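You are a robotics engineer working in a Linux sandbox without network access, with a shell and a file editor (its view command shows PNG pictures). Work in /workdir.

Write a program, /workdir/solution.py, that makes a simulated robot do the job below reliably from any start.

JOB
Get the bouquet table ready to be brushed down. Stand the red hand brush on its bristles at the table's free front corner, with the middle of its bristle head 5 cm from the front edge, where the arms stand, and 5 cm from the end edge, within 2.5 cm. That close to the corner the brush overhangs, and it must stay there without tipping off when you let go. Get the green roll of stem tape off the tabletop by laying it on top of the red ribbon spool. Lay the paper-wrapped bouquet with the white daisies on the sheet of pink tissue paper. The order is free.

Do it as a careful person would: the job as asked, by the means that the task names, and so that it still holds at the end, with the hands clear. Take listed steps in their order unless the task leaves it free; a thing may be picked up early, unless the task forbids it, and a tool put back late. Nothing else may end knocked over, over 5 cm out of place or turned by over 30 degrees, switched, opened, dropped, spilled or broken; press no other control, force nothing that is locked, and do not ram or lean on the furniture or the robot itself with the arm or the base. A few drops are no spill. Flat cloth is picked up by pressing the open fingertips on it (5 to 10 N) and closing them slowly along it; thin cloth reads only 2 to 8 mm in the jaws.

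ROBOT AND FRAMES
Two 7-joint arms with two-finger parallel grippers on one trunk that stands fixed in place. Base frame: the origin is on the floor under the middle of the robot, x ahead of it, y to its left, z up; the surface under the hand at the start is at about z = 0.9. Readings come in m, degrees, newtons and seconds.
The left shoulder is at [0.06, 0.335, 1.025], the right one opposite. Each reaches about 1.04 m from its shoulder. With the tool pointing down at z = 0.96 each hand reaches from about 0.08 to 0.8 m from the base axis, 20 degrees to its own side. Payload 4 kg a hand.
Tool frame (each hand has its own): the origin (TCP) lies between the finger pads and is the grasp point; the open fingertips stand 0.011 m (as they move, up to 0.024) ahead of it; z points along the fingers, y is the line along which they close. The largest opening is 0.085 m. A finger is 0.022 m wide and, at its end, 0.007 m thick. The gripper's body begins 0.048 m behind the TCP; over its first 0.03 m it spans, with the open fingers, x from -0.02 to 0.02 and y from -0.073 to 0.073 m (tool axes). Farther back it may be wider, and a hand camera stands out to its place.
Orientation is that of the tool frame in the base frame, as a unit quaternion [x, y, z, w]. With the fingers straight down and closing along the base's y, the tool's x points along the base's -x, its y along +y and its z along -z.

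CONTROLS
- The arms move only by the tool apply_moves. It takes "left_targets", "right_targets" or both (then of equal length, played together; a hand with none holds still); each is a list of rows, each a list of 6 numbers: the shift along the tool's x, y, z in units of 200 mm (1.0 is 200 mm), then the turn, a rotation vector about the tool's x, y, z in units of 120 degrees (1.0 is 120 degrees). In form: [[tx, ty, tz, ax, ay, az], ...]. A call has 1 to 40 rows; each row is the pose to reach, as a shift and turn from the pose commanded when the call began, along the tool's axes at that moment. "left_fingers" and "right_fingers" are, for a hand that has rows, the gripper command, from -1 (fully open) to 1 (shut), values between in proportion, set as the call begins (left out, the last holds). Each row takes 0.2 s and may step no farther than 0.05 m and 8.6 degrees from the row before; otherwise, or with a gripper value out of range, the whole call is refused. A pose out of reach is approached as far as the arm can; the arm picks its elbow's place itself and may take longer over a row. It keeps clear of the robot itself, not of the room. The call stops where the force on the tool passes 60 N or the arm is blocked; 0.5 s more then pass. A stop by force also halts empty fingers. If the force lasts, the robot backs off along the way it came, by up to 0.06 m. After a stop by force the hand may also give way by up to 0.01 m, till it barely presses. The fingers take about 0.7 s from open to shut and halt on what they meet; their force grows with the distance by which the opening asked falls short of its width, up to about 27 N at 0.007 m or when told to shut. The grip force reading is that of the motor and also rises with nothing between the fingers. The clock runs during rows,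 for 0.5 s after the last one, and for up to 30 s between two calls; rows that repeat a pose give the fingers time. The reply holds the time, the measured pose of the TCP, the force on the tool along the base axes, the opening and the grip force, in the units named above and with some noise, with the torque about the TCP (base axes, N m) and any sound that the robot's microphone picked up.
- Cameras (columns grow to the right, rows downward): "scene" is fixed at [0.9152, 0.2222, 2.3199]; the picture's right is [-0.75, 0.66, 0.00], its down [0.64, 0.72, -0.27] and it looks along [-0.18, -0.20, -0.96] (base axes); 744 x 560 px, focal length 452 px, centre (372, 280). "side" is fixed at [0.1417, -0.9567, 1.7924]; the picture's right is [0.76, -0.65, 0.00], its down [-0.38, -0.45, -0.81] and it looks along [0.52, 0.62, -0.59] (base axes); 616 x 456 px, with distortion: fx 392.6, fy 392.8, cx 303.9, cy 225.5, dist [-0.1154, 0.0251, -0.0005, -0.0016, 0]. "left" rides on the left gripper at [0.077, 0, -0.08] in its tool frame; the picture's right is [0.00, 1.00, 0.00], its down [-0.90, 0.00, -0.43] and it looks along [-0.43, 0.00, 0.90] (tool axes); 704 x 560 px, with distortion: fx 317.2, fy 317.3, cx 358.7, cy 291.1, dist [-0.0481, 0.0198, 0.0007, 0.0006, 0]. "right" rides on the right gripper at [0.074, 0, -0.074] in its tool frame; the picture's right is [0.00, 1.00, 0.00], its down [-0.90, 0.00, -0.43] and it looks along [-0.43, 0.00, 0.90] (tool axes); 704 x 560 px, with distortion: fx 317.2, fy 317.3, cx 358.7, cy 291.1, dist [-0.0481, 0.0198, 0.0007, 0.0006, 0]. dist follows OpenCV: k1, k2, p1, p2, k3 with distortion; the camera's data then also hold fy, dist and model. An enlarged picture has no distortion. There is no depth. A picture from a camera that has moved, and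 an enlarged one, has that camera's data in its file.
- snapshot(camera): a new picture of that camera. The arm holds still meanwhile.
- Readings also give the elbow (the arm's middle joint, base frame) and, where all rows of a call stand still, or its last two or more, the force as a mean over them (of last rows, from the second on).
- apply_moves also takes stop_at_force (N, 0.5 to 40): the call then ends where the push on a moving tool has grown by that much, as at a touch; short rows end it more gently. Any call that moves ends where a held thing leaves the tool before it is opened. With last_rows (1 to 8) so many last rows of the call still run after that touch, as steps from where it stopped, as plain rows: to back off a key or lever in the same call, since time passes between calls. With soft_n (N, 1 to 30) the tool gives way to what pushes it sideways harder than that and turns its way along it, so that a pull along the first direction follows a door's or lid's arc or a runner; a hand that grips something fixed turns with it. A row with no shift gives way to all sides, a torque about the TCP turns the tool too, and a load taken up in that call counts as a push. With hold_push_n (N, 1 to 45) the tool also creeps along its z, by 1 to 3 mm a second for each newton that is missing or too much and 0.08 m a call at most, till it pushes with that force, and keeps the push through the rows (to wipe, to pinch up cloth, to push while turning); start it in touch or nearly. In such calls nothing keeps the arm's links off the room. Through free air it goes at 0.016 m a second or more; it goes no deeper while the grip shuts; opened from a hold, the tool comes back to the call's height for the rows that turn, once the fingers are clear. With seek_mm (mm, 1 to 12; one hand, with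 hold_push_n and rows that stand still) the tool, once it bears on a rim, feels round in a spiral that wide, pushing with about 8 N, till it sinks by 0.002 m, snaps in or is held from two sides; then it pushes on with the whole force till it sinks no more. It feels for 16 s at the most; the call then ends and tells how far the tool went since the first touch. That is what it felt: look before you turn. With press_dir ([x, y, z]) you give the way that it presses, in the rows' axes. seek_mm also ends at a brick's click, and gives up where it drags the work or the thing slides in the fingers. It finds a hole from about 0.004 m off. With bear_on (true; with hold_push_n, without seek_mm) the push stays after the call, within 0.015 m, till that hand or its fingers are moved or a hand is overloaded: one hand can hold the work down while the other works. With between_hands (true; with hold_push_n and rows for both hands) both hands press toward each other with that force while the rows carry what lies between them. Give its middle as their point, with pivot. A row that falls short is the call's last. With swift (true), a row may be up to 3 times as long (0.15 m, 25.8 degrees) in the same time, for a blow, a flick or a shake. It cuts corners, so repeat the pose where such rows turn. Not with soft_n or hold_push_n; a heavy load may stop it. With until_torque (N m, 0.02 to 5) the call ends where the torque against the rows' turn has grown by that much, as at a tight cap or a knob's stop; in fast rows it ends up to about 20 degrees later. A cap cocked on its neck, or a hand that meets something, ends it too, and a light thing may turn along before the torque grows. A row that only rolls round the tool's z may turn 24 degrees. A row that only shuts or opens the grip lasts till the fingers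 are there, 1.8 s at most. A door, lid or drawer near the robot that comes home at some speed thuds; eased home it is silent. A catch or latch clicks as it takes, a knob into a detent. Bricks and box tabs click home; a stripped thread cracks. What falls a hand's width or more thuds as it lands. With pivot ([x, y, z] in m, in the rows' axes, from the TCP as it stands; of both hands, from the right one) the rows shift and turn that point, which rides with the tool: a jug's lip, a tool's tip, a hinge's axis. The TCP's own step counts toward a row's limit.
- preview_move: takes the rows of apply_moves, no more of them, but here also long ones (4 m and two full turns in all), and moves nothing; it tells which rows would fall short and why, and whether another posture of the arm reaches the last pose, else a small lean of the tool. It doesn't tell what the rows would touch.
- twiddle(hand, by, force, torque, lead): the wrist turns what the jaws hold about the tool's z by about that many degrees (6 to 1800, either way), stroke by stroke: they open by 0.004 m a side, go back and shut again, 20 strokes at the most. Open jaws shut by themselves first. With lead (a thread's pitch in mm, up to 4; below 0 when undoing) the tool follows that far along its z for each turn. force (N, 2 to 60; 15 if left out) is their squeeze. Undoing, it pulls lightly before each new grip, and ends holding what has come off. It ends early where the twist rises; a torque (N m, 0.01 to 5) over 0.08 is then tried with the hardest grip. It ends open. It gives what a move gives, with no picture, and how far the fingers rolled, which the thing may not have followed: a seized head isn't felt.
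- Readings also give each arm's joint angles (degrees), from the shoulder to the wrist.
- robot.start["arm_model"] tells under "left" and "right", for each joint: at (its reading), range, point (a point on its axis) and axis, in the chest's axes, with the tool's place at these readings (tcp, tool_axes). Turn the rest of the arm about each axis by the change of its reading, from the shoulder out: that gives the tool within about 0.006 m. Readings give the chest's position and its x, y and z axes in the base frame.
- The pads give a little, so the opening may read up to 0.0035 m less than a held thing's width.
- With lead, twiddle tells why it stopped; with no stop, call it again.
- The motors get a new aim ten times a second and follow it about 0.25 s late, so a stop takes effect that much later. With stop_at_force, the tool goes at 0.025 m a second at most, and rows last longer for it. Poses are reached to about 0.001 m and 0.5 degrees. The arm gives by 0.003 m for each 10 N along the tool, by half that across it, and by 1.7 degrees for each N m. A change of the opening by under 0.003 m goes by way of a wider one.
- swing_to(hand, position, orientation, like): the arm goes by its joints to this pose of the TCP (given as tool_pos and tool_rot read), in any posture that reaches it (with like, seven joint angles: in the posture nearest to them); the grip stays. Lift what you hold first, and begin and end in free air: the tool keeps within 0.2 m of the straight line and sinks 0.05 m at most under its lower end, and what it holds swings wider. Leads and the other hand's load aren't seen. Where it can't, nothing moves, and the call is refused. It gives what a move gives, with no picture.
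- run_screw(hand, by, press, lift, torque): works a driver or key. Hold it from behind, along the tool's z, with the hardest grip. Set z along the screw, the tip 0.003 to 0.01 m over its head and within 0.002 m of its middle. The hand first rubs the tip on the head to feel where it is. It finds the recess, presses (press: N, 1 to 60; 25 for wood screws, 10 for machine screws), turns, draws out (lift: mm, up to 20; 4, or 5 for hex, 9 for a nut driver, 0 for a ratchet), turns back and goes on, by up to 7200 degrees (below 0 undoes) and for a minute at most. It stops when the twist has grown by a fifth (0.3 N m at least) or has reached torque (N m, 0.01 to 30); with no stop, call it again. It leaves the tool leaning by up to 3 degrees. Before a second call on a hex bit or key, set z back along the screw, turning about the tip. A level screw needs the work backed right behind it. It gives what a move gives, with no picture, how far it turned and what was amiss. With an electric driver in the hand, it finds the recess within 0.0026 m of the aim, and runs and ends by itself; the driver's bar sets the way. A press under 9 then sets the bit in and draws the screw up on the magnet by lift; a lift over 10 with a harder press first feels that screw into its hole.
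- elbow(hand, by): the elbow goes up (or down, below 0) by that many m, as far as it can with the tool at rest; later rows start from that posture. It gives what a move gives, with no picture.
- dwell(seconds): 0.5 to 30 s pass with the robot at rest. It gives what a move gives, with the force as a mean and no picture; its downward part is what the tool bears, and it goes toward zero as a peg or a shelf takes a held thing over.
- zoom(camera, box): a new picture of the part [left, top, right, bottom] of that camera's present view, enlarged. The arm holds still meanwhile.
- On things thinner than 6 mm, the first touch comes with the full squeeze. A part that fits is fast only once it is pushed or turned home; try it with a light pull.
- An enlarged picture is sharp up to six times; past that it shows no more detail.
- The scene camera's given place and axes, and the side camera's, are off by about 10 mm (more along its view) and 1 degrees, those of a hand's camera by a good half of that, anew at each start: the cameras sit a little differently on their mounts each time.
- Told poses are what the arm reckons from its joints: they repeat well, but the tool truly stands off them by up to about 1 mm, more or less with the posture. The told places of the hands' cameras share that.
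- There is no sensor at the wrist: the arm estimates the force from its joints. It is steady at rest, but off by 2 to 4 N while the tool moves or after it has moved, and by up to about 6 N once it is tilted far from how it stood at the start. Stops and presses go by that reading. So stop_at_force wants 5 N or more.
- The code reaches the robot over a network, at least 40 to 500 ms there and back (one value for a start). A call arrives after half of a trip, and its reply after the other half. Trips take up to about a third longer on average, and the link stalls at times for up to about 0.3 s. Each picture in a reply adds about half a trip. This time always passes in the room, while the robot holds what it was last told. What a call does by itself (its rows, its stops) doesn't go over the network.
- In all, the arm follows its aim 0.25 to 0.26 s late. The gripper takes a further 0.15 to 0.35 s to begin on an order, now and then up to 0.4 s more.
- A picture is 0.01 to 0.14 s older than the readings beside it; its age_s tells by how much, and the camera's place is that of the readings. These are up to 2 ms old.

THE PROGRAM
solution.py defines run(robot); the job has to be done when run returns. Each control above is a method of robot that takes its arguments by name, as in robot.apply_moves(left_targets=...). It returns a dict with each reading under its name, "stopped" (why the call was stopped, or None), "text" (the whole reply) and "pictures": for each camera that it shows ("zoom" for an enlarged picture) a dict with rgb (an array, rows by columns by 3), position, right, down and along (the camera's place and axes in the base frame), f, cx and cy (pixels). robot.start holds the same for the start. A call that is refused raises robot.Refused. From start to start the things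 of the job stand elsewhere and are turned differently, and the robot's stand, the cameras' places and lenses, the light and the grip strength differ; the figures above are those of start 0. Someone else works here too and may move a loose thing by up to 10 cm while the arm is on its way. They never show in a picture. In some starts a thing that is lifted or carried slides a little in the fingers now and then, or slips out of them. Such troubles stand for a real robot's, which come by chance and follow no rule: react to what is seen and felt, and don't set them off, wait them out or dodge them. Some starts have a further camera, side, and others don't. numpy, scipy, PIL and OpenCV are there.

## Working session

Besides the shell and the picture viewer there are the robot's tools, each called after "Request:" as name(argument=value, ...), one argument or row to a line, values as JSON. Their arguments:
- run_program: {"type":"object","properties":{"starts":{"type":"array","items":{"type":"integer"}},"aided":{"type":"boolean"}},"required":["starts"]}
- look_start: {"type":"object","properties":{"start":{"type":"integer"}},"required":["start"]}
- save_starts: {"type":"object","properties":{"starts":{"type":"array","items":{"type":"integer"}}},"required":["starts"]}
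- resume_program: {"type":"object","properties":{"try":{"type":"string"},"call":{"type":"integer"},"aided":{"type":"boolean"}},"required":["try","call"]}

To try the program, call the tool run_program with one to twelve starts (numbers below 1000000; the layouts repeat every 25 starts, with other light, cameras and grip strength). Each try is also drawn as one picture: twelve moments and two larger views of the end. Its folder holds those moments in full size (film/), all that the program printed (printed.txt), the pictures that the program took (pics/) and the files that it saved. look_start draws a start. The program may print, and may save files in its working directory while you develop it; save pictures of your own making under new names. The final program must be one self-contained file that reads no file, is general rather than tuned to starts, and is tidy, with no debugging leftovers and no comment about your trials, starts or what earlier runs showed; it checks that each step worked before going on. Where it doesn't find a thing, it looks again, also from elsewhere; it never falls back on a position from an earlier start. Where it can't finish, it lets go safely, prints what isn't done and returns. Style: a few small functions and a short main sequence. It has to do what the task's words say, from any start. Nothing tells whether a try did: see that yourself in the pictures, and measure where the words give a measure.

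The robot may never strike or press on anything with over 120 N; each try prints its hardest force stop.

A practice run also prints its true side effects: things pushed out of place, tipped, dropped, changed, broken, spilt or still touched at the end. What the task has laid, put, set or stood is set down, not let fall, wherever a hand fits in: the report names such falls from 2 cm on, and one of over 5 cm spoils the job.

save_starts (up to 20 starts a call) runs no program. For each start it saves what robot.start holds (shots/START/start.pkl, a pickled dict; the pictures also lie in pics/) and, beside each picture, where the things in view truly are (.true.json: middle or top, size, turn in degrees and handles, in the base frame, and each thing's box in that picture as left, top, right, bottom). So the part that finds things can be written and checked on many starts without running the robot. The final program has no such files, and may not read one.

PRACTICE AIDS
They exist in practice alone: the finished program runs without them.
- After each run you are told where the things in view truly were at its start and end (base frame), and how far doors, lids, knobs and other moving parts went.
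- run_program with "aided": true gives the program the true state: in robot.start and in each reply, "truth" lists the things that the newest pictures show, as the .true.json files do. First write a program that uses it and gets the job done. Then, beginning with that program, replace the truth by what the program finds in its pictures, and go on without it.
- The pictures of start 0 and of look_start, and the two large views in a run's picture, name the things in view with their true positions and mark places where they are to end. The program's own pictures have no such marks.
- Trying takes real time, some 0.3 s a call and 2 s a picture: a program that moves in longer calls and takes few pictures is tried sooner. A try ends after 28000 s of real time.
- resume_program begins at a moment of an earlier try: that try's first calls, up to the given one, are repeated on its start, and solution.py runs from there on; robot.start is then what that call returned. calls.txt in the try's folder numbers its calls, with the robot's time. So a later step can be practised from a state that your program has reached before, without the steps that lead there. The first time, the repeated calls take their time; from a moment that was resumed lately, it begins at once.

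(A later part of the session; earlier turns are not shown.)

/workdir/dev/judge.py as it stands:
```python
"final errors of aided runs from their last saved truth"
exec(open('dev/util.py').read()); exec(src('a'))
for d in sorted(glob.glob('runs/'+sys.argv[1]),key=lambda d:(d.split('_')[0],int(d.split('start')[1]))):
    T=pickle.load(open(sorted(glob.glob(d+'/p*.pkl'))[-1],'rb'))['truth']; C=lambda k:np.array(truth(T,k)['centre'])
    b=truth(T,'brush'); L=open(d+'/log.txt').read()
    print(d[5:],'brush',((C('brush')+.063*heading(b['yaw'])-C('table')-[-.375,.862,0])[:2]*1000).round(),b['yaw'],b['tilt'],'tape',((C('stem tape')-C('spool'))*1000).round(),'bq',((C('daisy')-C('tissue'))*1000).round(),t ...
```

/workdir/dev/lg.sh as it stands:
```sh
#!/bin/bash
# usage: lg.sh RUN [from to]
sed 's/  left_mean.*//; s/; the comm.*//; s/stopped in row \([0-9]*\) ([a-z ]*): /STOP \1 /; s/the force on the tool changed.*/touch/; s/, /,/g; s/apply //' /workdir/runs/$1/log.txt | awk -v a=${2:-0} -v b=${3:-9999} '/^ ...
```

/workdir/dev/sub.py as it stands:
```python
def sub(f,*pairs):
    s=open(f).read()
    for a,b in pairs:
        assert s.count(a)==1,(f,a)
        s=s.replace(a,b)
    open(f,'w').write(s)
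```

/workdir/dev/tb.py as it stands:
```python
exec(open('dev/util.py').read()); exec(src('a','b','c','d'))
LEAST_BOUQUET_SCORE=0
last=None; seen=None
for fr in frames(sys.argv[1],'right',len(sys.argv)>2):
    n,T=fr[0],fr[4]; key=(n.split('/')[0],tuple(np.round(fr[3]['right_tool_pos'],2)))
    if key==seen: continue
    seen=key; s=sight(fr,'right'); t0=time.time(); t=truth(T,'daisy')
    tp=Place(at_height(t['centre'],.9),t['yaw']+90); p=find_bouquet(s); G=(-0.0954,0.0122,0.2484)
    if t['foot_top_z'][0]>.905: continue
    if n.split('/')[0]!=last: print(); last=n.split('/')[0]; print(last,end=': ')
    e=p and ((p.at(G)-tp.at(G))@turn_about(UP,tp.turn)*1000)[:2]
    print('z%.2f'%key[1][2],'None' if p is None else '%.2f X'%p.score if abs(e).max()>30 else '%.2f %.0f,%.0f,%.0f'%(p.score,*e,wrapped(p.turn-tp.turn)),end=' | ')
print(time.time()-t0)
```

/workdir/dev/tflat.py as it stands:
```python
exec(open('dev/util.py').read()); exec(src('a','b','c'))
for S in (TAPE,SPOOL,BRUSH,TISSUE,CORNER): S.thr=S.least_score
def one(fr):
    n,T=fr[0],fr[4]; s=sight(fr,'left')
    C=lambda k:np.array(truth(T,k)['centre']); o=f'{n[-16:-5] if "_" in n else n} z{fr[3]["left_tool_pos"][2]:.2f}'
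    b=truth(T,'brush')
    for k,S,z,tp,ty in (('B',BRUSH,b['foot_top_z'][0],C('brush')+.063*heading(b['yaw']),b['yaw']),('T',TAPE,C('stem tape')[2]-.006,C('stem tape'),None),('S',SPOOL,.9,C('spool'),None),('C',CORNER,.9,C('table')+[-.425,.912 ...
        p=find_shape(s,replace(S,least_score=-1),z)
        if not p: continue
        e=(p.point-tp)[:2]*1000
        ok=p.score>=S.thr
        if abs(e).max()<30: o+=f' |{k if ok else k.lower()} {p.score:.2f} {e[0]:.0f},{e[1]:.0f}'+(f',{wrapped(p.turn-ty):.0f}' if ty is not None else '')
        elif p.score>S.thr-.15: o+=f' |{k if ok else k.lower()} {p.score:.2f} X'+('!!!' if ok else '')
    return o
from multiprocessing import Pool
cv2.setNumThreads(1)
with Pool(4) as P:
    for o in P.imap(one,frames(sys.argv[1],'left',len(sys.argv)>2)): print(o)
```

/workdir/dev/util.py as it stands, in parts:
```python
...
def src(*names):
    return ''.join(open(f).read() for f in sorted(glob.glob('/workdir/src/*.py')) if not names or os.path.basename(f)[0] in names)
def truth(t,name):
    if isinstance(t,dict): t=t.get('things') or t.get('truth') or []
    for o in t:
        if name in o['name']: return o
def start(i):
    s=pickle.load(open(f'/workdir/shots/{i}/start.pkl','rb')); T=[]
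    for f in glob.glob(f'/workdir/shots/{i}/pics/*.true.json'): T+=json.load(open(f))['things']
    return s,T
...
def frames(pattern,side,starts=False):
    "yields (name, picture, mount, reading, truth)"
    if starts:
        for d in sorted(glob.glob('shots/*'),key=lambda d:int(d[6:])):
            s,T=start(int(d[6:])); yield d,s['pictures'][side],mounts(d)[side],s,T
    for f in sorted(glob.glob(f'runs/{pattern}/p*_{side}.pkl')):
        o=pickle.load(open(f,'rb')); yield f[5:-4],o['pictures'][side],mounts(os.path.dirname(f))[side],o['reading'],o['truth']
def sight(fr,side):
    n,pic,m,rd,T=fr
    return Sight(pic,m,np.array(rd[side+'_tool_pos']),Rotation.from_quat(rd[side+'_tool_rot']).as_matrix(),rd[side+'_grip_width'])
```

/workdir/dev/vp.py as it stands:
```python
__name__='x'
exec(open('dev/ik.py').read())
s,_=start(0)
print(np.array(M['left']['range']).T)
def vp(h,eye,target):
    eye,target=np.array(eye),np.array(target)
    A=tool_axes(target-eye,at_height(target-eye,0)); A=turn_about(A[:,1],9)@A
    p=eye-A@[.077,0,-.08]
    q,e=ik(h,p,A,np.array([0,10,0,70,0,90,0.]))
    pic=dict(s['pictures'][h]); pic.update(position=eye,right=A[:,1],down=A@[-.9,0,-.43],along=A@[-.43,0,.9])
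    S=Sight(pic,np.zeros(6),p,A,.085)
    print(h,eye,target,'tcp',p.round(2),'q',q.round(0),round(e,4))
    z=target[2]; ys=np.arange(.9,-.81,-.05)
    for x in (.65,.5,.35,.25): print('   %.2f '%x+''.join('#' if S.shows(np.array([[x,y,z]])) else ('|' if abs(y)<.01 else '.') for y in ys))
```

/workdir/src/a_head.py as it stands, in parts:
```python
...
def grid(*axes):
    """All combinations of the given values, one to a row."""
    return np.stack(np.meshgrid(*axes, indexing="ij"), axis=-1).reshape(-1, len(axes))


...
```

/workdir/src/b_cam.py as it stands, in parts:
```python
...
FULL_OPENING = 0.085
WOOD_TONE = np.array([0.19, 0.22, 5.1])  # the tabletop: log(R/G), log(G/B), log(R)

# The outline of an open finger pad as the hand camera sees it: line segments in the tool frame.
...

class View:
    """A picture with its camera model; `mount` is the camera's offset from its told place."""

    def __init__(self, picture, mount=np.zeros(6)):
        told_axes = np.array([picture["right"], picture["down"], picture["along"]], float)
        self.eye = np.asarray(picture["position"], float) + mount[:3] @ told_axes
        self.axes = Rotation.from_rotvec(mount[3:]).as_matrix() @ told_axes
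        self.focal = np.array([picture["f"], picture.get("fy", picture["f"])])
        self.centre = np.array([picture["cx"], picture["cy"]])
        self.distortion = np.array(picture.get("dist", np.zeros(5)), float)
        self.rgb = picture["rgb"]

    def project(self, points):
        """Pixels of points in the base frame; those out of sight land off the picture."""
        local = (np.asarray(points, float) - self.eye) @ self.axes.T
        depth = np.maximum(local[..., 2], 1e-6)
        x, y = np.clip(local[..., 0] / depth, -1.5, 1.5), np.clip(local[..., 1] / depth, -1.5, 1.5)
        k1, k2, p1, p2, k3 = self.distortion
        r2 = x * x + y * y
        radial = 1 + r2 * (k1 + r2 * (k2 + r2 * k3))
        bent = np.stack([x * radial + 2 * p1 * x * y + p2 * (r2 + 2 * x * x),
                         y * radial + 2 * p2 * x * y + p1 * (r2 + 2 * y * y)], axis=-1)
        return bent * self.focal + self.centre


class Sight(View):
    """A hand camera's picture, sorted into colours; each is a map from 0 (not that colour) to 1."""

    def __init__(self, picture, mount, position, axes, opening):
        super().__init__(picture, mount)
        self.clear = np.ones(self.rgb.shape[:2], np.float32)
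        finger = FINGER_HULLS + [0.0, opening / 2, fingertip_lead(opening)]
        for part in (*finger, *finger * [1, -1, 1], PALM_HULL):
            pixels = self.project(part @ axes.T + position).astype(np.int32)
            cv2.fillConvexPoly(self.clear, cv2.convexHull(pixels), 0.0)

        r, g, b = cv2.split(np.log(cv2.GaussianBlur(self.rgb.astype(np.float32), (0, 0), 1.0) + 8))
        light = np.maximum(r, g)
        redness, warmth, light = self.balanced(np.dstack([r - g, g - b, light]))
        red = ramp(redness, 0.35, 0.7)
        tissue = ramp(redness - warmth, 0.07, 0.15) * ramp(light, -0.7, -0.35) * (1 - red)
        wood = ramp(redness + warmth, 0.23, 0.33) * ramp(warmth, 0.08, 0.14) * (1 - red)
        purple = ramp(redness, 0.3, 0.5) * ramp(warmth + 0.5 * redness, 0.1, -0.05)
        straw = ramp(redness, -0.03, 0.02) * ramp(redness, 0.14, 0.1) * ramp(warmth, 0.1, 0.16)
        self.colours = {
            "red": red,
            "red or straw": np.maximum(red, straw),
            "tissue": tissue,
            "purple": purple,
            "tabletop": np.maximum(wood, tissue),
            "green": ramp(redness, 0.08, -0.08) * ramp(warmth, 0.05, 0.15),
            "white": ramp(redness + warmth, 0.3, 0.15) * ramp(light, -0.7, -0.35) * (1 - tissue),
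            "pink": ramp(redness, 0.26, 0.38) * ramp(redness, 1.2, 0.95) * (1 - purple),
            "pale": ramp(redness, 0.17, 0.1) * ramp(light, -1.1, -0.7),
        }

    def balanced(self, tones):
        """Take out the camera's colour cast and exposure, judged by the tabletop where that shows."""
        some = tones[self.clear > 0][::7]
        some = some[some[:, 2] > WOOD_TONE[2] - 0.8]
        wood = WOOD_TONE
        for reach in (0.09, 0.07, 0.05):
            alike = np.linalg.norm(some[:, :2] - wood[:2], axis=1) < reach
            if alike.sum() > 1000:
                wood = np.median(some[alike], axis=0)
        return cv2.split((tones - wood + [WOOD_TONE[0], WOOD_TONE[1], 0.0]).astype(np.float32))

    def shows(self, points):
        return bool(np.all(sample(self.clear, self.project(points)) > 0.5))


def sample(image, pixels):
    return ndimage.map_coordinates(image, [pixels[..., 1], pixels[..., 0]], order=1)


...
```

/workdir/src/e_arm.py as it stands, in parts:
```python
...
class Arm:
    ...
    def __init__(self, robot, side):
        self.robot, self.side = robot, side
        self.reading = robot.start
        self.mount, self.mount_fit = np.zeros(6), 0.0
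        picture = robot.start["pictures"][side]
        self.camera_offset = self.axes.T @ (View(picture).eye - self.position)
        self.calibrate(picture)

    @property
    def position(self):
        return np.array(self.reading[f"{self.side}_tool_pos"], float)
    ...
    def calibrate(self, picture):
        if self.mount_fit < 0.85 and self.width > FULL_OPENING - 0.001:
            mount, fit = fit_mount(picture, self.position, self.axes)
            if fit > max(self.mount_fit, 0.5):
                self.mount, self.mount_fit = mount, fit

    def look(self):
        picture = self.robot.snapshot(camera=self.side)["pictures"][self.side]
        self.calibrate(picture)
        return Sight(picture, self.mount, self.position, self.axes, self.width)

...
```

Request:
run_program(
  starts=[75,76,77,78,79,80,81,82,83,84,85,86],
  aided=true,
)

```text
start 75: the program ran to its end; ended at 187 s after 76 calls; force stops 0; side effects: none; picture: runs/012_start75/film.png
truly, at the start (base frame, m): hand brush middle [0.54, 0.439, 0.939], turned 90.0 degrees; bouquet table middle [0.735, -0.26, 0.45], turned -90.0 degrees; stem tape middle [0.442, 0.277, 0.906], turned -68.0 degrees; new ribbon spool middle [0.672, 0.341, 0.92], turned -173.0 degrees; wrapped daisy bouquet middle [0.976, -0.459, 1.028], turned -90.0 degrees; tissue paper middle [0.52, 0.0, 0.9], its own corners [[0.36, 0.2, 0.9], [0.36, -0.2, 0.9], [0.68, -0.2, 0.9], [0.68, 0.2, 0.9]], 100% lying open; box lid middle [0.82, 0.53, 0.972], turned -78.0 degrees
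truly, at the end (base frame, m): hand brush middle [0.401, 0.562, 0.939], turned 134.0 degrees; bouquet table middle [0.735, -0.26, 0.45], turned -90.0 degrees; stem tape middle [0.671, 0.339, 0.946], turned -68.0 degrees; new ribbon spool middle [0.672, 0.341, 0.92], turned -173.0 degrees; wrapped daisy bouquet middle [0.536, 0.02, 1.031], turned -44.0 degrees; tissue paper middle [0.52, 0.0, 0.9], its own corners [[0.36, 0.2, 0.9], [0.36, -0.2, 0.9], [0.68, -0.2, 0.9], [0.68, 0.2, 0.9]], 100% lying open

start 76: the program ran to its end; ended at 187 s after 75 calls; force stops 0; side effects: none; picture: runs/012_start76/film.png
truly, at the start (base frame, m): hand brush middle [0.49, 0.389, 0.939], turned 90.0 degrees; bouquet table middle [0.685, -0.31, 0.45], turned -90.0 degrees; stem tape middle [0.377, 0.211, 0.906], turned -97.0 degrees; new ribbon spool middle [0.589, 0.339, 0.92], turned 149.0 degrees; wrapped daisy bouquet middle [0.926, -0.508, 1.028], turned -90.0 degrees; tissue paper middle [0.47, -0.05, 0.9], its own corners [[0.31, 0.15, 0.9], [0.31, -0.25, 0.9], [0.63, -0.25, 0.9], [0.63, 0.15, 0.9]], 100% lying open
truly, at the end (base frame, m): hand brush middle [0.368, 0.54, 0.939], turned 165.0 degrees; bouquet table middle [0.685, -0.31, 0.45], turned -90.0 degrees; stem tape middle [0.616, 0.409, 0.946], turned -97.0 degrees; new ribbon spool middle [0.612, 0.409, 0.92], turned 148.0 degrees; wrapped daisy bouquet middle [0.489, -0.027, 1.031], turned -45.0 degrees; tissue paper middle [0.471, -0.049, 0.9], its own corners [[0.311, 0.151, 0.9], [0.311, -0.249, 0.9], [0.631, -0.249, 0.9], [0.631, 0.151, 0.9]], 100% lying open

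start 77: the program ran to its end; ended at 200 s after 81 calls; force stops 0; side effects: none; picture: runs/012_start77/film.png
truly, at the start (base frame, m): hand brush middle [0.49, 0.389, 0.939], turned 90.0 degrees; bouquet table middle [0.685, -0.31, 0.45], turned -90.0 degrees; stem tape middle [0.35, 0.217, 0.906], turned 101.0 degrees; new ribbon spool middle [0.603, 0.29, 0.92], turned -56.0 degrees; wrapped daisy bouquet middle [0.926, -0.508, 1.028], turned -90.0 degrees; tissue paper middle [0.47, -0.05, 0.9], its own corners [[0.31, 0.15, 0.9], [0.31, -0.25, 0.9], [0.63, -0.25, 0.9], [0.63, 0.15, 0.9]], 100% lying open; tape dispenser middle [0.75, 0.25, 0.936], turned -75.0 degrees
truly, at the end (base frame, m): hand brush middle [0.364, 0.531, 0.939], turned 156.0 degrees; bouquet table middle [0.685, -0.31, 0.45], turned -90.0 degrees; stem tape middle [0.602, 0.29, 0.946], turned 101.0 degrees; new ribbon spool middle [0.603, 0.29, 0.92], turned -56.0 degrees; wrapped daisy bouquet middle [0.483, -0.034, 1.031], turned -43.0 degrees; tissue paper middle [0.47, -0.05, 0.9], its own corners [[0.31, 0.15, 0.9], [0.31, -0.25, 0.9], [0.63, -0.25, 0.9], [0.63, 0.15, 0.9]], 100% lying open

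start 78: the program ran to its end; ended at 202 s after 82 calls; force stops 0; side effects: none; picture: runs/012_start78/film.png
truly, at the start (base frame, m): hand brush middle [0.39, 0.389, 0.939], turned 90.0 degrees; bouquet table middle [0.585, -0.31, 0.45], turned -90.0 degrees; stem tape middle [0.303, 0.232, 0.906], turned -43.0 degrees; new ribbon spool middle [0.505, 0.299, 0.92], turned -15.0 degrees; wrapped daisy bouquet middle [0.826, -0.509, 1.028], turned -90.0 degrees; tissue paper middle [0.37, -0.05, 0.9], its own corners [[0.21, 0.15, 0.9], [0.21, -0.25, 0.9], [0.53, -0.25, 0.9], [0.53, 0.15, 0.9]], 100% lying open; tape dispenser middle [0.65, 0.25, 0.936], turned -75.0 degrees; box lid middle [0.67, 0.48, 0.972], turned -78.0 degrees; gift box middle [0.67, 0.48, 0.936], turned -78.0 degrees
truly, at the end (base frame, m): hand brush middle [0.268, 0.529, 0.939], turned 155.0 degrees; bouquet table middle [0.585, -0.31, 0.45], turned -90.0 degrees; stem tape middle [0.508, 0.297, 0.946], turned -45.0 degrees; new ribbon spool middle [0.505, 0.299, 0.92], turned -15.0 degrees; wrapped daisy bouquet middle [0.396, -0.03, 1.032], turned -44.0 degrees; tissue paper middle [0.37, -0.05, 0.9], its own corners [[0.21, 0.15, 0.9], [0.21, -0.25, 0.9], [0.53, -0.25, 0.9], [0.53, 0.15, 0.9]], 100% lying open

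start 79: the program ran to its end; ended at 183 s after 75 calls; force stops 0; side effects: none; picture: runs/012_start79/film.png
truly, at the start (base frame, m): hand brush middle [0.39, 0.389, 0.939], turned 90.0 degrees; bouquet table middle [0.585, -0.31, 0.45], turned -90.0 degrees; stem tape middle [0.219, 0.217, 0.906], turned -50.0 degrees; new ribbon spool middle [0.53, 0.283, 0.92], turned -169.0 degrees; wrapped daisy bouquet middle [0.826, -0.509, 1.028], turned -90.0 degrees; tissue paper middle [0.37, -0.05, 0.9], its own corners [[0.21, 0.15, 0.9], [0.21, -0.25, 0.9], [0.53, -0.25, 0.9], [0.53, 0.15, 0.9]], 100% lying open; tape dispenser middle [0.65, 0.25, 0.936], turned -75.0 degrees
truly, at the end (base frame, m): hand brush middle [0.252, 0.511, 0.939], turned 135.0 degrees; bouquet table middle [0.585, -0.31, 0.45], turned -90.0 degrees; stem tape middle [0.529, 0.282, 0.946], turned -48.0 degrees; new ribbon spool middle [0.53, 0.283, 0.92], turned -169.0 degrees; wrapped daisy bouquet middle [0.39, -0.033, 1.031], turned -47.0 degrees; tissue paper middle [0.37, -0.05, 0.9], its own corners [[0.21, 0.15, 0.9], [0.21, -0.25, 0.9], [0.53, -0.25, 0.9], [0.53, 0.15, 0.9]], 100% lying open

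start 80: the program ran to its end; ended at 177 s after 74 calls; force stops 0; side effects: none; picture: runs/012_start80/film.png
truly, at the start (base frame, m): hand brush middle [0.39, 0.289, 0.939], turned 90.0 degrees; bouquet table middle [0.585, -0.41, 0.45], turned -90.0 degrees; stem tape middle [0.269, 0.122, 0.906], turned 57.0 degrees; new ribbon spool middle [0.496, 0.18, 0.92], turned -65.0 degrees; wrapped daisy bouquet middle [0.826, -0.609, 1.028], turned -90.0 degrees; tissue paper middle [0.37, -0.15, 0.9], its own corners [[0.21, 0.05, 0.9], [0.21, -0.35, 0.9], [0.53, -0.35, 0.9], [0.53, 0.05, 0.9]], 100% lying open; tape dispenser middle [0.65, 0.15, 0.936], turned -75.0 degrees
truly, at the end (base frame, m): hand brush middle [0.266, 0.43, 0.939], turned 155.0 degrees; bouquet table middle [0.585, -0.41, 0.45], turned -90.0 degrees; stem tape middle [0.493, 0.182, 0.946], turned 58.0 degrees; new ribbon spool middle [0.496, 0.18, 0.92], turned -65.0 degrees; wrapped daisy bouquet middle [0.387, -0.13, 1.032], turned -45.0 degrees; tissue paper middle [0.37, -0.15, 0.9], its own corners [[0.21, 0.05, 0.9], [0.21, -0.35, 0.9], [0.53, -0.35, 0.9], [0.53, 0.05, 0.9]], 100% lying open

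start 81: the program ran to its end; ended at 312 s after 126 calls; force stops 0; side effects: none; picture: runs/012_start81/film.png
truly, at the start (base frame, m): hand brush middle [0.44, 0.339, 0.939], turned 90.0 degrees; bouquet table middle [0.635, -0.36, 0.45], turned -90.0 degrees; stem tape middle [0.337, 0.212, 0.906], turned -27.0 degrees; new ribbon spool middle [0.548, 0.292, 0.92], turned 84.0 degrees; wrapped daisy bouquet middle [0.876, -0.559, 1.028], turned -90.0 degrees; tissue paper middle [0.42, -0.1, 0.9], its own corners [[0.26, 0.1, 0.9], [0.26, -0.3, 0.9], [0.58, -0.3, 0.9], [0.58, 0.1, 0.9]], 100% lying open; box lid middle [0.72, 0.43, 0.972], turned -78.0 degrees; tape dispenser middle [0.7, 0.2, 0.936], turned -75.0 degrees; gift box middle [0.72, 0.43, 0.936], turned -78.0 degrees
truly, at the end (base frame, m): hand brush middle [0.44, 0.339, 0.939], turned 90.0 degrees; bouquet table middle [0.635, -0.36, 0.45], turned -90.0 degrees; stem tape middle [0.543, 0.293, 0.946], turned -27.0 degrees; new ribbon spool middle [0.548, 0.292, 0.92], turned 84.0 degrees; wrapped daisy bouquet middle [0.458, -0.062, 1.031], turned -46.0 degrees; tissue paper middle [0.421, -0.099, 0.9], its own corners [[0.261, 0.101, 0.9], [0.261, -0.299, 0.9], [0.58, -0.299, 0.9], [0.581, 0.101, 0.9]], 100% lying open
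Trying to stand the brush at the corner: what the hand made for is not where it was
Trying to stand the brush at the corner: what the hand made for is not where it was
Trying to stand the brush at the corner: what the hand made for is not where it was
Trying to stand the brush at the corner: what the hand made for is not where it was
Trying to stand the brush at the corner: what the hand made for is not where it was
Trying to stand the brush at the corner: what the hand made for is not where it was
Not done: stand the brush at the corner.

start 82: the program ran to its end; ended at 181 s after 75 calls; force stops 0; side effects: none; picture: runs/012_start82/film.png
truly, at the start (base frame, m): hand brush middle [0.39, 0.389, 0.939], turned 90.0 degrees; bouquet table middle [0.585, -0.31, 0.45], turned -90.0 degrees; stem tape middle [0.316, 0.302, 0.906], turned -95.0 degrees; new ribbon spool middle [0.486, 0.534, 0.92], turned -91.0 degrees; wrapped daisy bouquet middle [0.826, -0.508, 1.028], turned -90.0 degrees; tissue paper middle [0.37, -0.05, 0.9], its own corners [[0.21, 0.15, 0.9], [0.21, -0.25, 0.9], [0.53, -0.25, 0.9], [0.53, 0.15, 0.9]], 100% lying open; tape dispenser middle [0.65, 0.25, 0.936], turned -75.0 degrees
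truly, at the end (base frame, m): hand brush middle [0.259, 0.52, 0.939], turned 145.0 degrees; bouquet table middle [0.585, -0.31, 0.45], turned -90.0 degrees; stem tape middle [0.488, 0.536, 0.946], turned -96.0 degrees; new ribbon spool middle [0.486, 0.534, 0.92], turned -91.0 degrees; wrapped daisy bouquet middle [0.396, -0.024, 1.032], turned -46.0 degrees; tissue paper middle [0.371, -0.049, 0.9], its own corners [[0.212, 0.152, 0.9], [0.21, -0.248, 0.9], [0.53, -0.249, 0.9], [0.531, 0.151, 0.9]], 100% lying open

start 83: the program ran to its end; ended at 334 s after 124 calls; force stops 0; side effects: none; picture: runs/012_start83/film.png
truly, at the start (base frame, m): hand brush middle [0.39, 0.389, 0.939], turned 90.0 degrees; bouquet table middle [0.585, -0.31, 0.45], turned -90.0 degrees; stem tape middle [0.222, 0.278, 0.906], turned -152.0 degrees; new ribbon spool middle [0.504, 0.311, 0.92], turned -166.0 degrees; wrapped daisy bouquet middle [0.826, -0.509, 1.028], turned -90.0 degrees; tissue paper middle [0.37, -0.05, 0.9], its own corners [[0.21, 0.15, 0.9], [0.21, -0.25, 0.9], [0.53, -0.25, 0.9], [0.53, 0.15, 0.9]], 100% lying open; box lid middle [0.67, 0.48, 0.972], turned -78.0 degrees; tape dispenser middle [0.65, 0.25, 0.936], turned -75.0 degrees; gift box middle [0.67, 0.48, 0.936], turned -78.0 degrees
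truly, at the end (base frame, m): hand brush middle [0.27, 0.54, 0.939], turned 166.0 degrees; bouquet table middle [0.585, -0.31, 0.45], turned -90.0 degrees; stem tape middle [0.501, 0.313, 0.946], turned -152.0 degrees; new ribbon spool middle [0.504, 0.311, 0.92], turned -166.0 degrees; wrapped daisy bouquet middle [0.384, -0.029, 1.031], turned -45.0 degrees; tissue paper middle [0.37, -0.05, 0.9], its own corners [[0.21, 0.15, 0.9], [0.21, -0.25, 0.9], [0.53, -0.25, 0.9], [0.53, 0.15, 0.9]], 100% lying open
Trying to stand the brush at the corner: stopped in row 16 (left hand): the held thing left the tool; the commanded pose is now the measured one

start 84: the program ran to its end; ended at 259 s after 97 calls; force stops 0; side effects: none; picture: runs/012_start84/film.png
truly, at the start (base frame, m): hand brush middle [0.39, 0.489, 0.939], turned 90.0 degrees; bouquet table middle [0.585, -0.21, 0.45], turned -90.0 degrees; stem tape middle [0.314, 0.349, 0.906], turned 108.0 degrees; new ribbon spool middle [0.496, 0.532, 0.92], turned -89.0 degrees; wrapped daisy bouquet middle [0.826, -0.409, 1.028], turned -90.0 degrees; tissue paper middle [0.37, 0.05, 0.9], its own corners [[0.21, 0.25, 0.9], [0.21, -0.15, 0.9], [0.53, -0.15, 0.9], [0.53, 0.25, 0.9]], 100% lying open; box lid middle [0.67, 0.58, 0.972], turned -78.0 degrees
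truly, at the end (base frame, m): hand brush middle [0.244, 0.605, 0.939], turned 125.0 degrees; bouquet table middle [0.585, -0.21, 0.45], turned -90.0 degrees; stem tape middle [0.501, 0.533, 0.946], turned 108.0 degrees; new ribbon spool middle [0.496, 0.532, 0.92], turned -89.0 degrees; wrapped daisy bouquet middle [0.394, 0.069, 1.032], turned -47.0 degrees; tissue paper middle [0.371, 0.05, 0.9], its own corners [[0.214, 0.251, 0.9], [0.21, -0.149, 0.9], [0.53, -0.151, 0.9], [0.534, 0.248, 0.9]], 100% lying open
Trying to lay the bouquet on the tissue: stopped in row 26 (right hand): the held thing left the tool; the commanded pose is now the measured one

start 85: the program ran to its end; ended at 189 s after 75 calls; force stops 0; side effects: none; picture: runs/012_start85/film.png
truly, at the start (base frame, m): hand brush middle [0.54, 0.389, 0.939], turned 90.0 degrees; bouquet table middle [0.735, -0.31, 0.45], turned -90.0 degrees; stem tape middle [0.366, 0.32, 0.906], turned -115.0 degrees; new ribbon spool middle [0.623, 0.472, 0.92], turned -92.0 degrees; wrapped daisy bouquet middle [0.976, -0.508, 1.028], turned -90.0 degrees; tissue paper middle [0.52, -0.05, 0.9], its own corners [[0.36, 0.15, 0.9], [0.36, -0.25, 0.9], [0.68, -0.25, 0.9], [0.68, 0.15, 0.9]], 100% lying open
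truly, at the end (base frame, m): hand brush middle [0.396, 0.505, 0.939], turned 125.0 degrees; bouquet table middle [0.735, -0.31, 0.45], turned -90.0 degrees; stem tape middle [0.622, 0.471, 0.946], turned -116.0 degrees; new ribbon spool middle [0.623, 0.472, 0.92], turned -92.0 degrees; wrapped daisy bouquet middle [0.538, -0.032, 1.031], turned -44.0 degrees; tissue paper middle [0.52, -0.05, 0.9], its own corners [[0.36, 0.15, 0.9], [0.36, -0.25, 0.9], [0.68, -0.25, 0.9], [0.68, 0.15, 0.9]], 100% lying open

start 86: the program ran to its end; ended at 278 s after 119 calls; force stops 0; side effects: none; picture: runs/012_start86/film.png
truly, at the start (base frame, m): hand brush middle [0.39, 0.389, 0.939], turned 90.0 degrees; bouquet table middle [0.585, -0.31, 0.45], turned -90.0 degrees; stem tape middle [0.311, 0.248, 0.906], turned -55.0 degrees; new ribbon spool middle [0.483, 0.412, 0.92], turned -101.0 degrees; wrapped daisy bouquet middle [0.826, -0.509, 1.028], turned -90.0 degrees; tissue paper middle [0.37, -0.05, 0.9], its own corners [[0.21, 0.15, 0.9], [0.21, -0.25, 0.9], [0.53, -0.25, 0.9], [0.53, 0.15, 0.9]], 100% lying open; tape dispenser middle [0.65, 0.25, 0.936], turned -75.0 degrees; box lid middle [0.67, 0.48, 0.972], turned -78.0 degrees; gift box middle [0.67, 0.48, 0.936], turned -78.0 degrees
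truly, at the end (base frame, m): hand brush middle [0.246, 0.506, 0.939], turned 125.0 degrees; bouquet table middle [0.585, -0.31, 0.45], turned -90.0 degrees; stem tape middle [0.485, 0.412, 0.946], turned -60.0 degrees; new ribbon spool middle [0.483, 0.412, 0.92], turned -101.0 degrees; wrapped daisy bouquet middle [0.394, -0.032, 1.031], turned -46.0 degrees; tissue paper middle [0.37, -0.057, 0.9], its own corners [[0.213, 0.145, 0.9], [0.207, -0.255, 0.9], [0.527, -0.259, 0.9], [0.532, 0.14, 0.9]], 100% lying open
Trying to lay the bouquet on the tissue: stopped in row 26 (right hand): the held thing left the tool; the commanded pose is now the measured one
Trying to lay the bouquet on the tissue: stopped in row 18 (right hand): the held thing left the tool; the commanded pose is now the measured one
```

```bash
cd /workdir && python3 dev/judge.py '012*'; dev/lg.sh 012_start81 0 20 | cut -c1-130;  grep -l "leant\|hardest" runs/012*/log.txt;  grep -h "find tabletop" runs/012_start81/log.txt | sort | uniq -c | sort -rn | head -5
```

```text
012_start75 brush [-3.  5.] 134.0 0 tape [-1. -2. 26.] bq [ 16.  20. 131.] -44.0 refused 0 reach 1 left 0 touch 6
012_start76 brush [-3.  4.] 165.0 0 tape [ 4.  0. 26.] bq [ 18.  22. 131.] -45.0 refused 0 reach 0 left 0 touch 6
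012_start77 brush [-4.  5.] 156.0 0 tape [-1.  0. 26.] bq [ 13.  16. 131.] -43.0 refused 0 reach 0 left 0 touch 6
012_start78 brush [1. 4.] 155.0 0 tape [ 3. -2. 26.] bq [ 26.  20. 132.] -44.0 refused 0 reach 0 left 0 touch 6
012_start79 brush [-3.  4.] 135.0 0 tape [-1. -1. 26.] bq [ 20.  17. 131.] -47.0 refused 0 reach 0 left 0 touch 6
012_start80 brush [-1.  5.] 155.0 0 tape [-3.  2. 26.] bq [ 17.  20. 132.] -45.0 refused 0 reach 0 left 0 touch 6
012_start81 brush [ 180. -100.] 90.0 0 tape [-5.  1. 26.] bq [ 37.  37. 131.] -46.0 refused 0 reach 0 left 0 touch 4
012_start82 brush [-3.  4.] 145.0 0 tape [ 2.  2. 26.] bq [ 25.  25. 132.] -46.0 refused 0 reach 0 left 0 touch 6
012_start83 brush [-1.  3.] 166.0 0 tape [-3.  2. 26.] bq [ 14.  21. 131.] -45.0 refused 0 reach 0 left 2 touch 8
012_start84 brush [-2.  5.] 125.0 0 tape [ 5.  1. 26.] bq [ 23.  19. 132.] -47.0 refused 0 reach 0 left 2 touch 6
012_start85 brush [-0.  5.] 125.0 0 tape [-1. -1. 26.] bq [ 18.  18. 131.] -44.0 refused 0 reach 1 left 0 touch 6
012_start86 brush [-0.  6.] 125.0 0 tape [ 2.  0. 26.] bq [ 24.  25. 131.] -46.0 refused 0 reach 0 left 4 touch 6
1 swing r 7.2 [0.4551,-0.4508,1.3399] F [3.8,-2.3,-0.6] w 0.0851 q [-36,-13,-3,81,-22,69,28] 
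   find bouquet ([0.874,-0.557,0.9],0,0.73)
3 l 9.0 [0.4274,0.3357,1.1804] F [-1.5,0.2,-3.3] w 0.0851 q [124,-35,74,75,37,111,142] 
4 swing l 16.3 [0.2417,0.4198,1.3109] F [-0.1,1.0,-1.3] w 0.0851 q [-19,-20,11,74,-6,110,27] 
   find tabletop ([0.204,0.553,0.9],0,0.95)
   find red ([0.433,0.402,0.9],91,0.94)
   find white ([0.542,0.292,0.9],0,0.95)
   find green ([0.33,0.229,0.94],0,0.84)
   find green ([0.333,0.213,0.9],0,0.92)
   find white ([0.542,0.292,0.9],0,0.95)
   find tissue None
6 swing l 24.4 [0.2707,0.1499,1.3171] F [-0.3,0.3,-0.8] w 0.0851 q [31,-10,-21,68,15,107,-47] 
   find tissue ([0.417,-0.097,0.9],90,0.97)
8 swing l 30.3 [0.2905,0.4929,1.1698] F [-0.1,-0.5,-1.0] w 0.0851 q [-30,-4,5,88,0,96,-130] 
9 l 31.6 [0.2905,0.4934,1.1004] F [0.2,0.8,0.1] w 0.0851 q [-30,-4,5,100,1,84,-130] 
   find tabletop None
11 l 33.7 [0.2916,0.4937,1.1402] F [-0.9,0.6,-1.2] w 0.0851 q [-30,-4,5,93,1,91,-130] 
   find tabletop None
   find bouquet ([0.874,-0.559,0.9],-1,0.72)
14 l 36.1 [0.2911,0.4938,1.1801] F [-1.7,0.4,-2.8] w 0.0851 q [-29,-4,5,86,1,98,-130] 
15 swing l 45.0 [0.2416,0.4194,1.311] F [0.4,0.3,-1.1] w 0.0851 q [-18,-20,11,73,-5,110,27] 
   find tabletop ([0.205,0.555,0.9],0,0.94)
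   find red ([0.434,0.402,0.9],91,0.94)
   find white ([0.543,0.293,0.9],0,0.95)
   find green ([0.33,0.229,0.94],0,0.84)
   find green ([0.333,0.213,0.9],0,0.92)
   find white ([0.543,0.293,0.9],0,0.95)
   find tissue None
17 swing l 53.2 [0.271,0.1495,1.317] F [1.4,1.7,-0.2] w 0.0851 q [31,-10,-22,68,16,107,-47] 
   find tissue ([0.415,-0.098,0.9],90,0.98)
19 swing l 59.0 [0.2916,0.4948,1.1705] F [-1.2,-0.5,-1.6] w 0.0851 q [-31,-4,4,88,0,96,-130] 
20 l 60.4 [0.2912,0.4945,1.0994] F [-0.9,0.3,-0.1] w 0.0851 q [-31,-4,4,100,0,84,-130] 
     12    find tabletop None
      2    find tabletop ([0.205, 0.555, 0.9], 0, 0.94)
      1    find tabletop ([0.205, 0.554, 0.9], 0, 0.95)
      1    find tabletop ([0.204, 0.553, 0.9], 0, 0.95)
      1    find tabletop ([0.204, 0.553, 0.9], 0, 0.94)
```

```bash
cd /workdir && cat > dev/maps.py <<'E'
"maps.py run/pNNN_side:colour ..."
exec(open('dev/util.py').read()); exec(src('a','b','c'))
ims=[]
for a in sys.argv[1:]:
    f,c=a.split(':'); side=f.split('_')[-1]
    fr=[x for x in frames(f.split('/')[0],side) if x[0]==f][0]; s=sight(fr,side)
    ims.append(cv2.resize(np.vstack([s.rgb,(np.dstack([s.colours[c],s.clear*.2,0*s.clear])*255).astype(np.uint8)]),None,fx=.6,fy=.6,interpolation=cv2.INTER_AREA))
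cv2.imwrite('/tmp/o.png',np.hstack(ims)[...,::-1])
E
python3 dev/maps.py 012_start81/p010_left:tabletop 012_start81/p012_left:tabletop 012_start81/p005_left:tabletop
```

```text
(no output)
```

View /tmp/o.png

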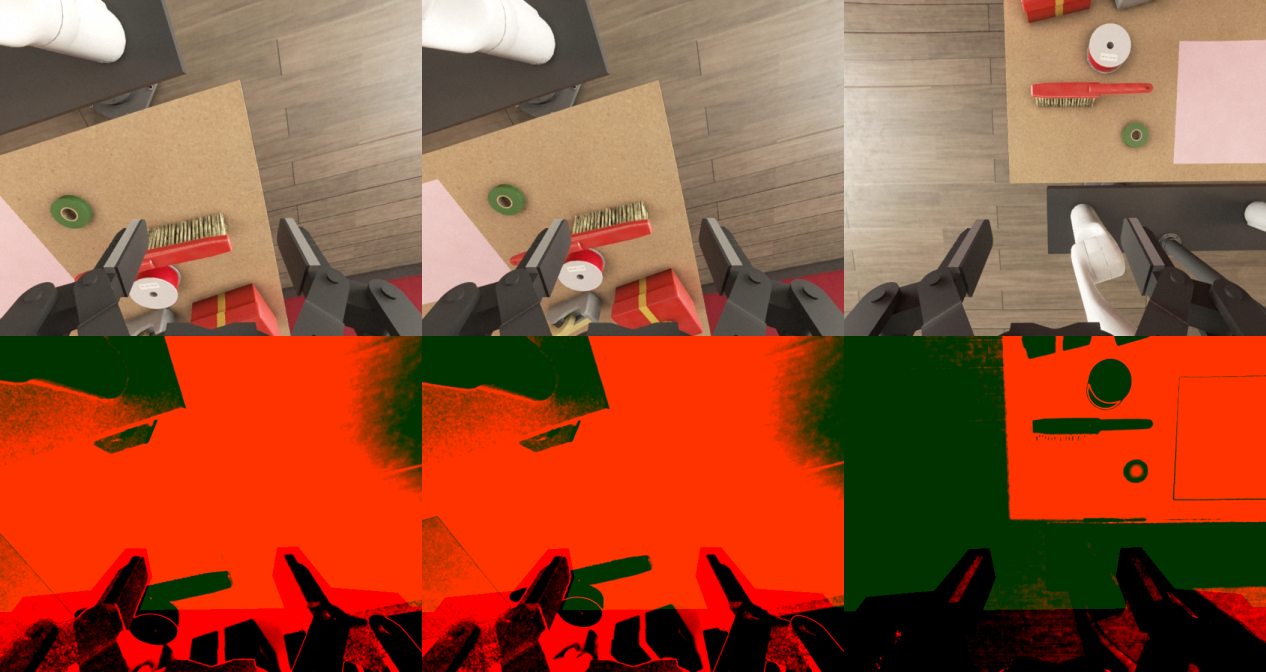

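```bash
cd /workdir && cat > dev/cast.py <<'E'
exec(open('dev/util.py').read()); exec(src('a','b','c'))
def tones(s):
    r,g,b=cv2.split(np.log(cv2.GaussianBlur(s.rgb.astype(np.float32),(0,0),1.0)+8)); return np.dstack([r-g,g-b,np.maximum(r,g)])
def one(a):
    d,side=a; W=[]; F=[]
    for fr in list(frames(d,side))[:12]:
        s=sight(fr,side); c=np.array(truth(fr[4],'table')['centre'])+[-.425,.912,.45]; t=tones(s)
        def get(P):
            px=s.project(P); ok=sample(s.clear,px)>.9; px=px[ok].astype(int); return t[px[:,1],px[:,0]]
        v=get(c+grid(np.arange(.02,.8,.005),np.arange(-1.5,-.02,.005),[0.]))
        w=WOOD_TONE
        for r in(.15,.1,.06,.04): w=np.median(v[(np.linalg.norm(v[:,:2]-w[:2],axis=1)<r)&(v[:,2]>4.3)],axis=0)
        W.append(w)
        v=get(c+grid(np.arange(0,.2,.005),np.arange(.02,.1,.005),[0.]))
        if len(v)>50: F.append(np.median(v,axis=0)-w)
    W=np.array(W)
    return f'{d} {side[0]} first {W[0].round(2)} dev {(W-W[0]).min(0).round(2)} {(W-W[0]).max(0).round(2)}'+(f' floor {np.max(F,0).round(2)}' if F and side=="left" else ''),W[0]
from multiprocessing import Pool
cv2.setNumThreads(1)
D=[d[5:] for d in sorted(glob.glob('runs/007*')+glob.glob('runs/012*'))]
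with Pool(4) as P: R=P.map(one,[(d,s) for s in('left','right') for d in D])
for r in R[:22]+R[-8:]: print(r[0])
W=np.array([r[1] for r in R]); print(W.mean(0),W.std(0),W.min(0),W.max(0))
E
python3 dev/cast.py 2>&1 | grep -v Warn
```

```text
007_start0 l first [0.19 0.22 5.17] dev [-0.01 -0.02 -0.18] [0.01 0.01 0.02] floor [-0.09 -0.12  0.15]
007_start11 l first [0.14 0.21 5.02] dev [-0.01 -0.01 -0.12] [0.01 0.01 0.02] floor [-0.08 -0.11  0.06]
007_start12 l first [0.19 0.24 5.36] dev [-0.  -0.  -0.1] [0.02 0.   0.05] floor [-0.06 -0.1   0.12]
007_start2 l first [0.2  0.28 5.27] dev [-0.  -0.  -0.1] [0.01 0.   0.03] floor [-0.07 -0.12  0.04]
007_start3 l first [0.2  0.24 4.87] dev [-0.01 -0.01 -0.14] [0.01 0.01 0.  ] floor [-0.08 -0.12 -0.  ]
007_start4 l first [0.18 0.2  5.26] dev [-0.01 -0.01 -0.25] [0.01 0.01 0.  ] floor [-0.09 -0.12  0.16]
007_start5 l first [0.22 0.24 5.23] dev [-0.01 -0.01 -0.22] [0.01 0.   0.04] floor [-0.09 -0.12  0.11]
007_start6 l first [0.2  0.25 5.22] dev [-0.01 -0.01 -0.14] [0.01 0.   0.06] floor [-0.07 -0.12  0.14]
007_start8 l first [0.22 0.25 5.27] dev [-0.01 -0.01 -0.11] [0.01 0.   0.08] floor [-0.09 -0.13  0.23]
007_start9 l first [0.17 0.22 5.15] dev [-0.  -0.  -0.1] [0.02 0.01 0.05] floor [-0.08 -0.12  0.18]
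012_start75 l first [0.17 0.24 5.24] dev [ 0.   -0.02 -0.12] [0.02 0.   0.05] floor [-0.07 -0.12  0.11]
012_start76 l first [0.14 0.23 5.09] dev [-0.01 -0.02 -0.14] [0.01 0.   0.07] floor [-0.08 -0.12 -0.17]
012_start77 l first [0.21 0.25 5.21] dev [-0.01 -0.01 -0.02] [0.01 0.   0.17] floor [-0.08 -0.12 -0.06]
012_start78 l first [0.14 0.17 4.98] dev [-0.01 -0.   -0.11] [0.   0.01 0.07] floor [-0.08 -0.12  0.03]
012_start79 l first [0.19 0.29 5.17] dev [-0.01 -0.02 -0.16] [0.01 0.01 0.  ] floor [-0.08 -0.12  0.05]
012_start80 l first [0.18 0.29 5.25] dev [-0.01 -0.01 -0.12] [0.01 0.   0.04] floor [-0.08 -0.11 -0.02]
012_start81 l first [0.22 0.29 5.27] dev [-0.01 -0.   -0.09] [0.01 0.01 0.05] floor [-0.06 -0.12  0.07]
012_start82 l first [0.17 0.26 5.09] dev [-0.01 -0.01 -0.1 ] [0.01 0.   0.08] floor [-0.08 -0.12  0.16]
012_start83 l first [0.21 0.25 5.07] dev [-0.   -0.01 -0.02] [0.01 0.01 0.05] floor [-0.08 -0.1   0.11]
012_start84 l first [0.17 0.23 5.15] dev [-0.01 -0.01 -0.22] [0.01 0.01 0.09] floor [-0.08 -0.12  0.24]
012_start85 l first [0.18 0.19 5.18] dev [-0.01 -0.02 -0.06] [0.01 0.01 0.1 ] floor [-0.08 -0.12 -0.15]
012_start86 l first [0.18 0.22 5.2 ] dev [-0.   -0.01 -0.12] [0.01 0.01 0.01] floor [-0.08 -0.12 -0.03]
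012_start79 r first [0.2  0.28 5.13] dev [-0.02 -0.01 -0.17] [0.03 0.02 0.12]
012_start80 r first [0.27 0.34 5.12] dev [-0.14 -0.19 -0.09] [0.01 0.01 0.07]
012_start81 r first [0.24 0.32 5.27] dev [-0.12 -0.2  -0.02] [0.01 0.01 0.17]
012_start82 r first [0.16 0.22 5.08] dev [-0.02 -0.04 -0.27] [0.03 0.02 0.07]
012_start83 r first [0.24 0.26 5.06] dev [-0.01 -0.03 -0.22] [0.03 0.02 0.1 ]
012_start84 r first [0.19 0.21 5.03] dev [-0.01 -0.02 -0.21] [0.03 0.02 0.16]
012_start85 r first [0.19 0.21 5.16] dev [-0.   -0.   -0.11] [0.02 0.02 0.06]
012_start86 r first [0.17 0.23 5.01] dev [-0.01 -0.02 -0.2 ] [0.03 0.02 0.08]
[0.1931 0.2388 5.153 ] [0.0264 0.0355 0.1073] [0.137  0.1689 4.8727] [0.2674 0.3356 5.3641]
```

```bash
cd /workdir && python3 - <<'E'
exec(open('dev/sub.py').read())
s=open('src/b_cam.py').read()
a=s.index('    def balanced(self'); b=s.index('    def shows(')
open('src/b_cam.py','w').write(s[:a]+s[b:])
sub('src/b_cam.py',
('''WOOD_TONE = np.array([0.19, 0.22, 5.1])  # the tabletop: log(R/G), log(G/B), log(R)
''','''WOOD_TONE = np.float32([0.19, 0.22, 0.0])  # the tabletop, which all other tones are judged against
'''),
('''class View:
''','''def tones(rgb):
    """For each pixel, on a log scale: redness (red to green), warmth (green to blue) and light."""
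    r, g, b = cv2.split(np.log(cv2.GaussianBlur(rgb.astype(np.float32), (0, 0), 1.0) + 8))
    return np.dstack([r - g, g - b, np.maximum(r, g)])


def colour_cast(rgb):
    """A camera's cast and exposure, from the tabletop: the warmest large area in the picture."""
    pixels = tones(rgb).reshape(-1, 3)
    pixels = pixels[(np.abs(pixels[:, 0] - WOOD_TONE[0]) < 0.18) & (pixels[:, 2] > np.median(pixels[:, 2]) - 0.4)]
    wood = np.median(pixels[pixels[:, 1] > np.percentile(pixels[:, 1], 75)], axis=0)
    for _ in range(3):
        wood = np.median(pixels[np.linalg.norm(pixels[:, :2] - wood[:2], axis=1) < 0.05], axis=0)
    return wood - WOOD_TONE


class View:
'''),
('def __init__(self, picture, mount, position, axes, opening):','def __init__(self, picture, mount, cast, position, axes, opening):'),
('''        r, g, b = cv2.split(np.log(cv2.GaussianBlur(self.rgb.astype(np.float32), (0, 0), 1.0) + 8))
        light = np.maximum(r, g)
        redness, warmth, light = self.balanced(np.dstack([r - g, g - b, light]))
''','''        redness, warmth, light = cv2.split(tones(self.rgb) - cast)
'''))
sub('src/e_arm.py',('''        self.calibrate(picture)

    @property
    def position''','''        self.cast = colour_cast(picture["rgb"])
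        self.calibrate(picture)

    @property
    def position'''),('Sight(picture, self.mount, self.position','Sight(picture, self.mount, self.cast, self.position'))
sub('dev/util.py',('''    return Sight(pic,m,''','''    return Sight(pic,m,cast(n,side),'''),('def sight(fr,side):','''import functools
@functools.lru_cache(None)
def _cast(d,side): return colour_cast(pickle.load(open(d+'/start.pkl','rb'))['pictures'][side]['rgb'])
def cast(n,side): return _cast(n if n.startswith('shots') else 'runs/'+n.split('/')[0],side)
def sight(fr,side):'''))
sub('dev/vp.py',('np.zeros(6),p','np.zeros(6),np.float32([0,0,5.1]),p'))
E
cat > /tmp/c.py <<'E'
exec(open('dev/util.py').read()); exec(src('a','b','c'))
for side in('left','right'):
    D=[]
    for f in sorted(glob.glob('runs/*/start.pkl')+glob.glob('shots/*/start.pkl')):
        s=pickle.load(open(f,'rb')); pic=s['pictures'][side]; w=colour_cast(pic['rgb'])+WOOD_TONE
        P=sorted(glob.glob(os.path.dirname(f)+f'/p0*_{side}.pkl'))
        if P: pic=pickle.load(open(P[0],'rb'))['pictures'][side]
        v=View(pic); px=v.project(grid(np.arange(.33,.95,.005),np.arange(-.8,.48,.005),[.9])).astype(int); px=px[(px[:,0]>0)&(px[:,0]<700)&(px[:,1]>0)&(px[:,1]<340)]
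        t=tones(pic['rgb'])[px[:,1],px[:,0]]; t=t[(abs(t[:,0]-.19)<.15)]; t=t[t[:,1]>np.percentile(t[:,1],85)-.09]
        D.append(np.r_[w-np.median(t,0),w])
    D=np.array(D); print(side,len(D)); print(D.mean(0),D.min(0),D.max(0),sep='\n')
E
python3 /tmp/c.py
```

```text
left 65
[-0.004  -0.0036  0.0478  0.1838  0.2303  5.188 ]
[-0.0223 -0.0084 -0.0621  0.1361  0.1485  4.8329]
[0.0056 0.0032 0.211  0.2187 0.2902 5.3908]
right 65
[ 0.0006  0.0027 -0.0045  0.1971  0.2329  5.1315]
[-0.0083 -0.0102 -0.1893  0.1511  0.1701  4.9105]
[0.0086 0.0102 0.1563 0.2668 0.3339 5.3511]
```

```bash
cd /workdir && (python3 dev/tflat.py '012*'; python3 dev/tflat.py '007_start[0-9]') > /tmp/flat.txt; cat > dev/sumflat.py <<'E'
import re,numpy as np,collections
D=collections.defaultdict(list)
for l in open('/tmp/flat.txt'):
    h,*ps=l.strip().split(' |'); z=float(h.split('z')[-1]); zone='VP1' if z==1.31 else 'VP2' if z==1.32 else 'far' if z>1.25 else 'near'
    for p in ps:
        k,s,e=p.split()
        if 'X' in e: D[k.upper(),zone,'false'].append((float(s),h,0))
        else: D[k.upper(),zone,'true'].append((float(s),h,np.hypot(*map(float,e.split(',')[:2]))))
for k in sorted(D):
    v=sorted(D[k]); 
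    print(k,len(v),'low' if k[2]=='true' else 'high',[(a,b.split()[0][-7:]) for a,b,c in (v[:3] if k[2]=='true' else v[-3:])],'med',v[len(v)//2][0],'maxerr',round(max(c for a,b,c in v)))
E
python3 dev/sumflat.py; python3 dev/tb.py '012*' | sed 's/z1\.//g'
```

```text
Still running in the background as job /tmp/bash_jobs.1000/f42caad7b035 (pid 4259).
```

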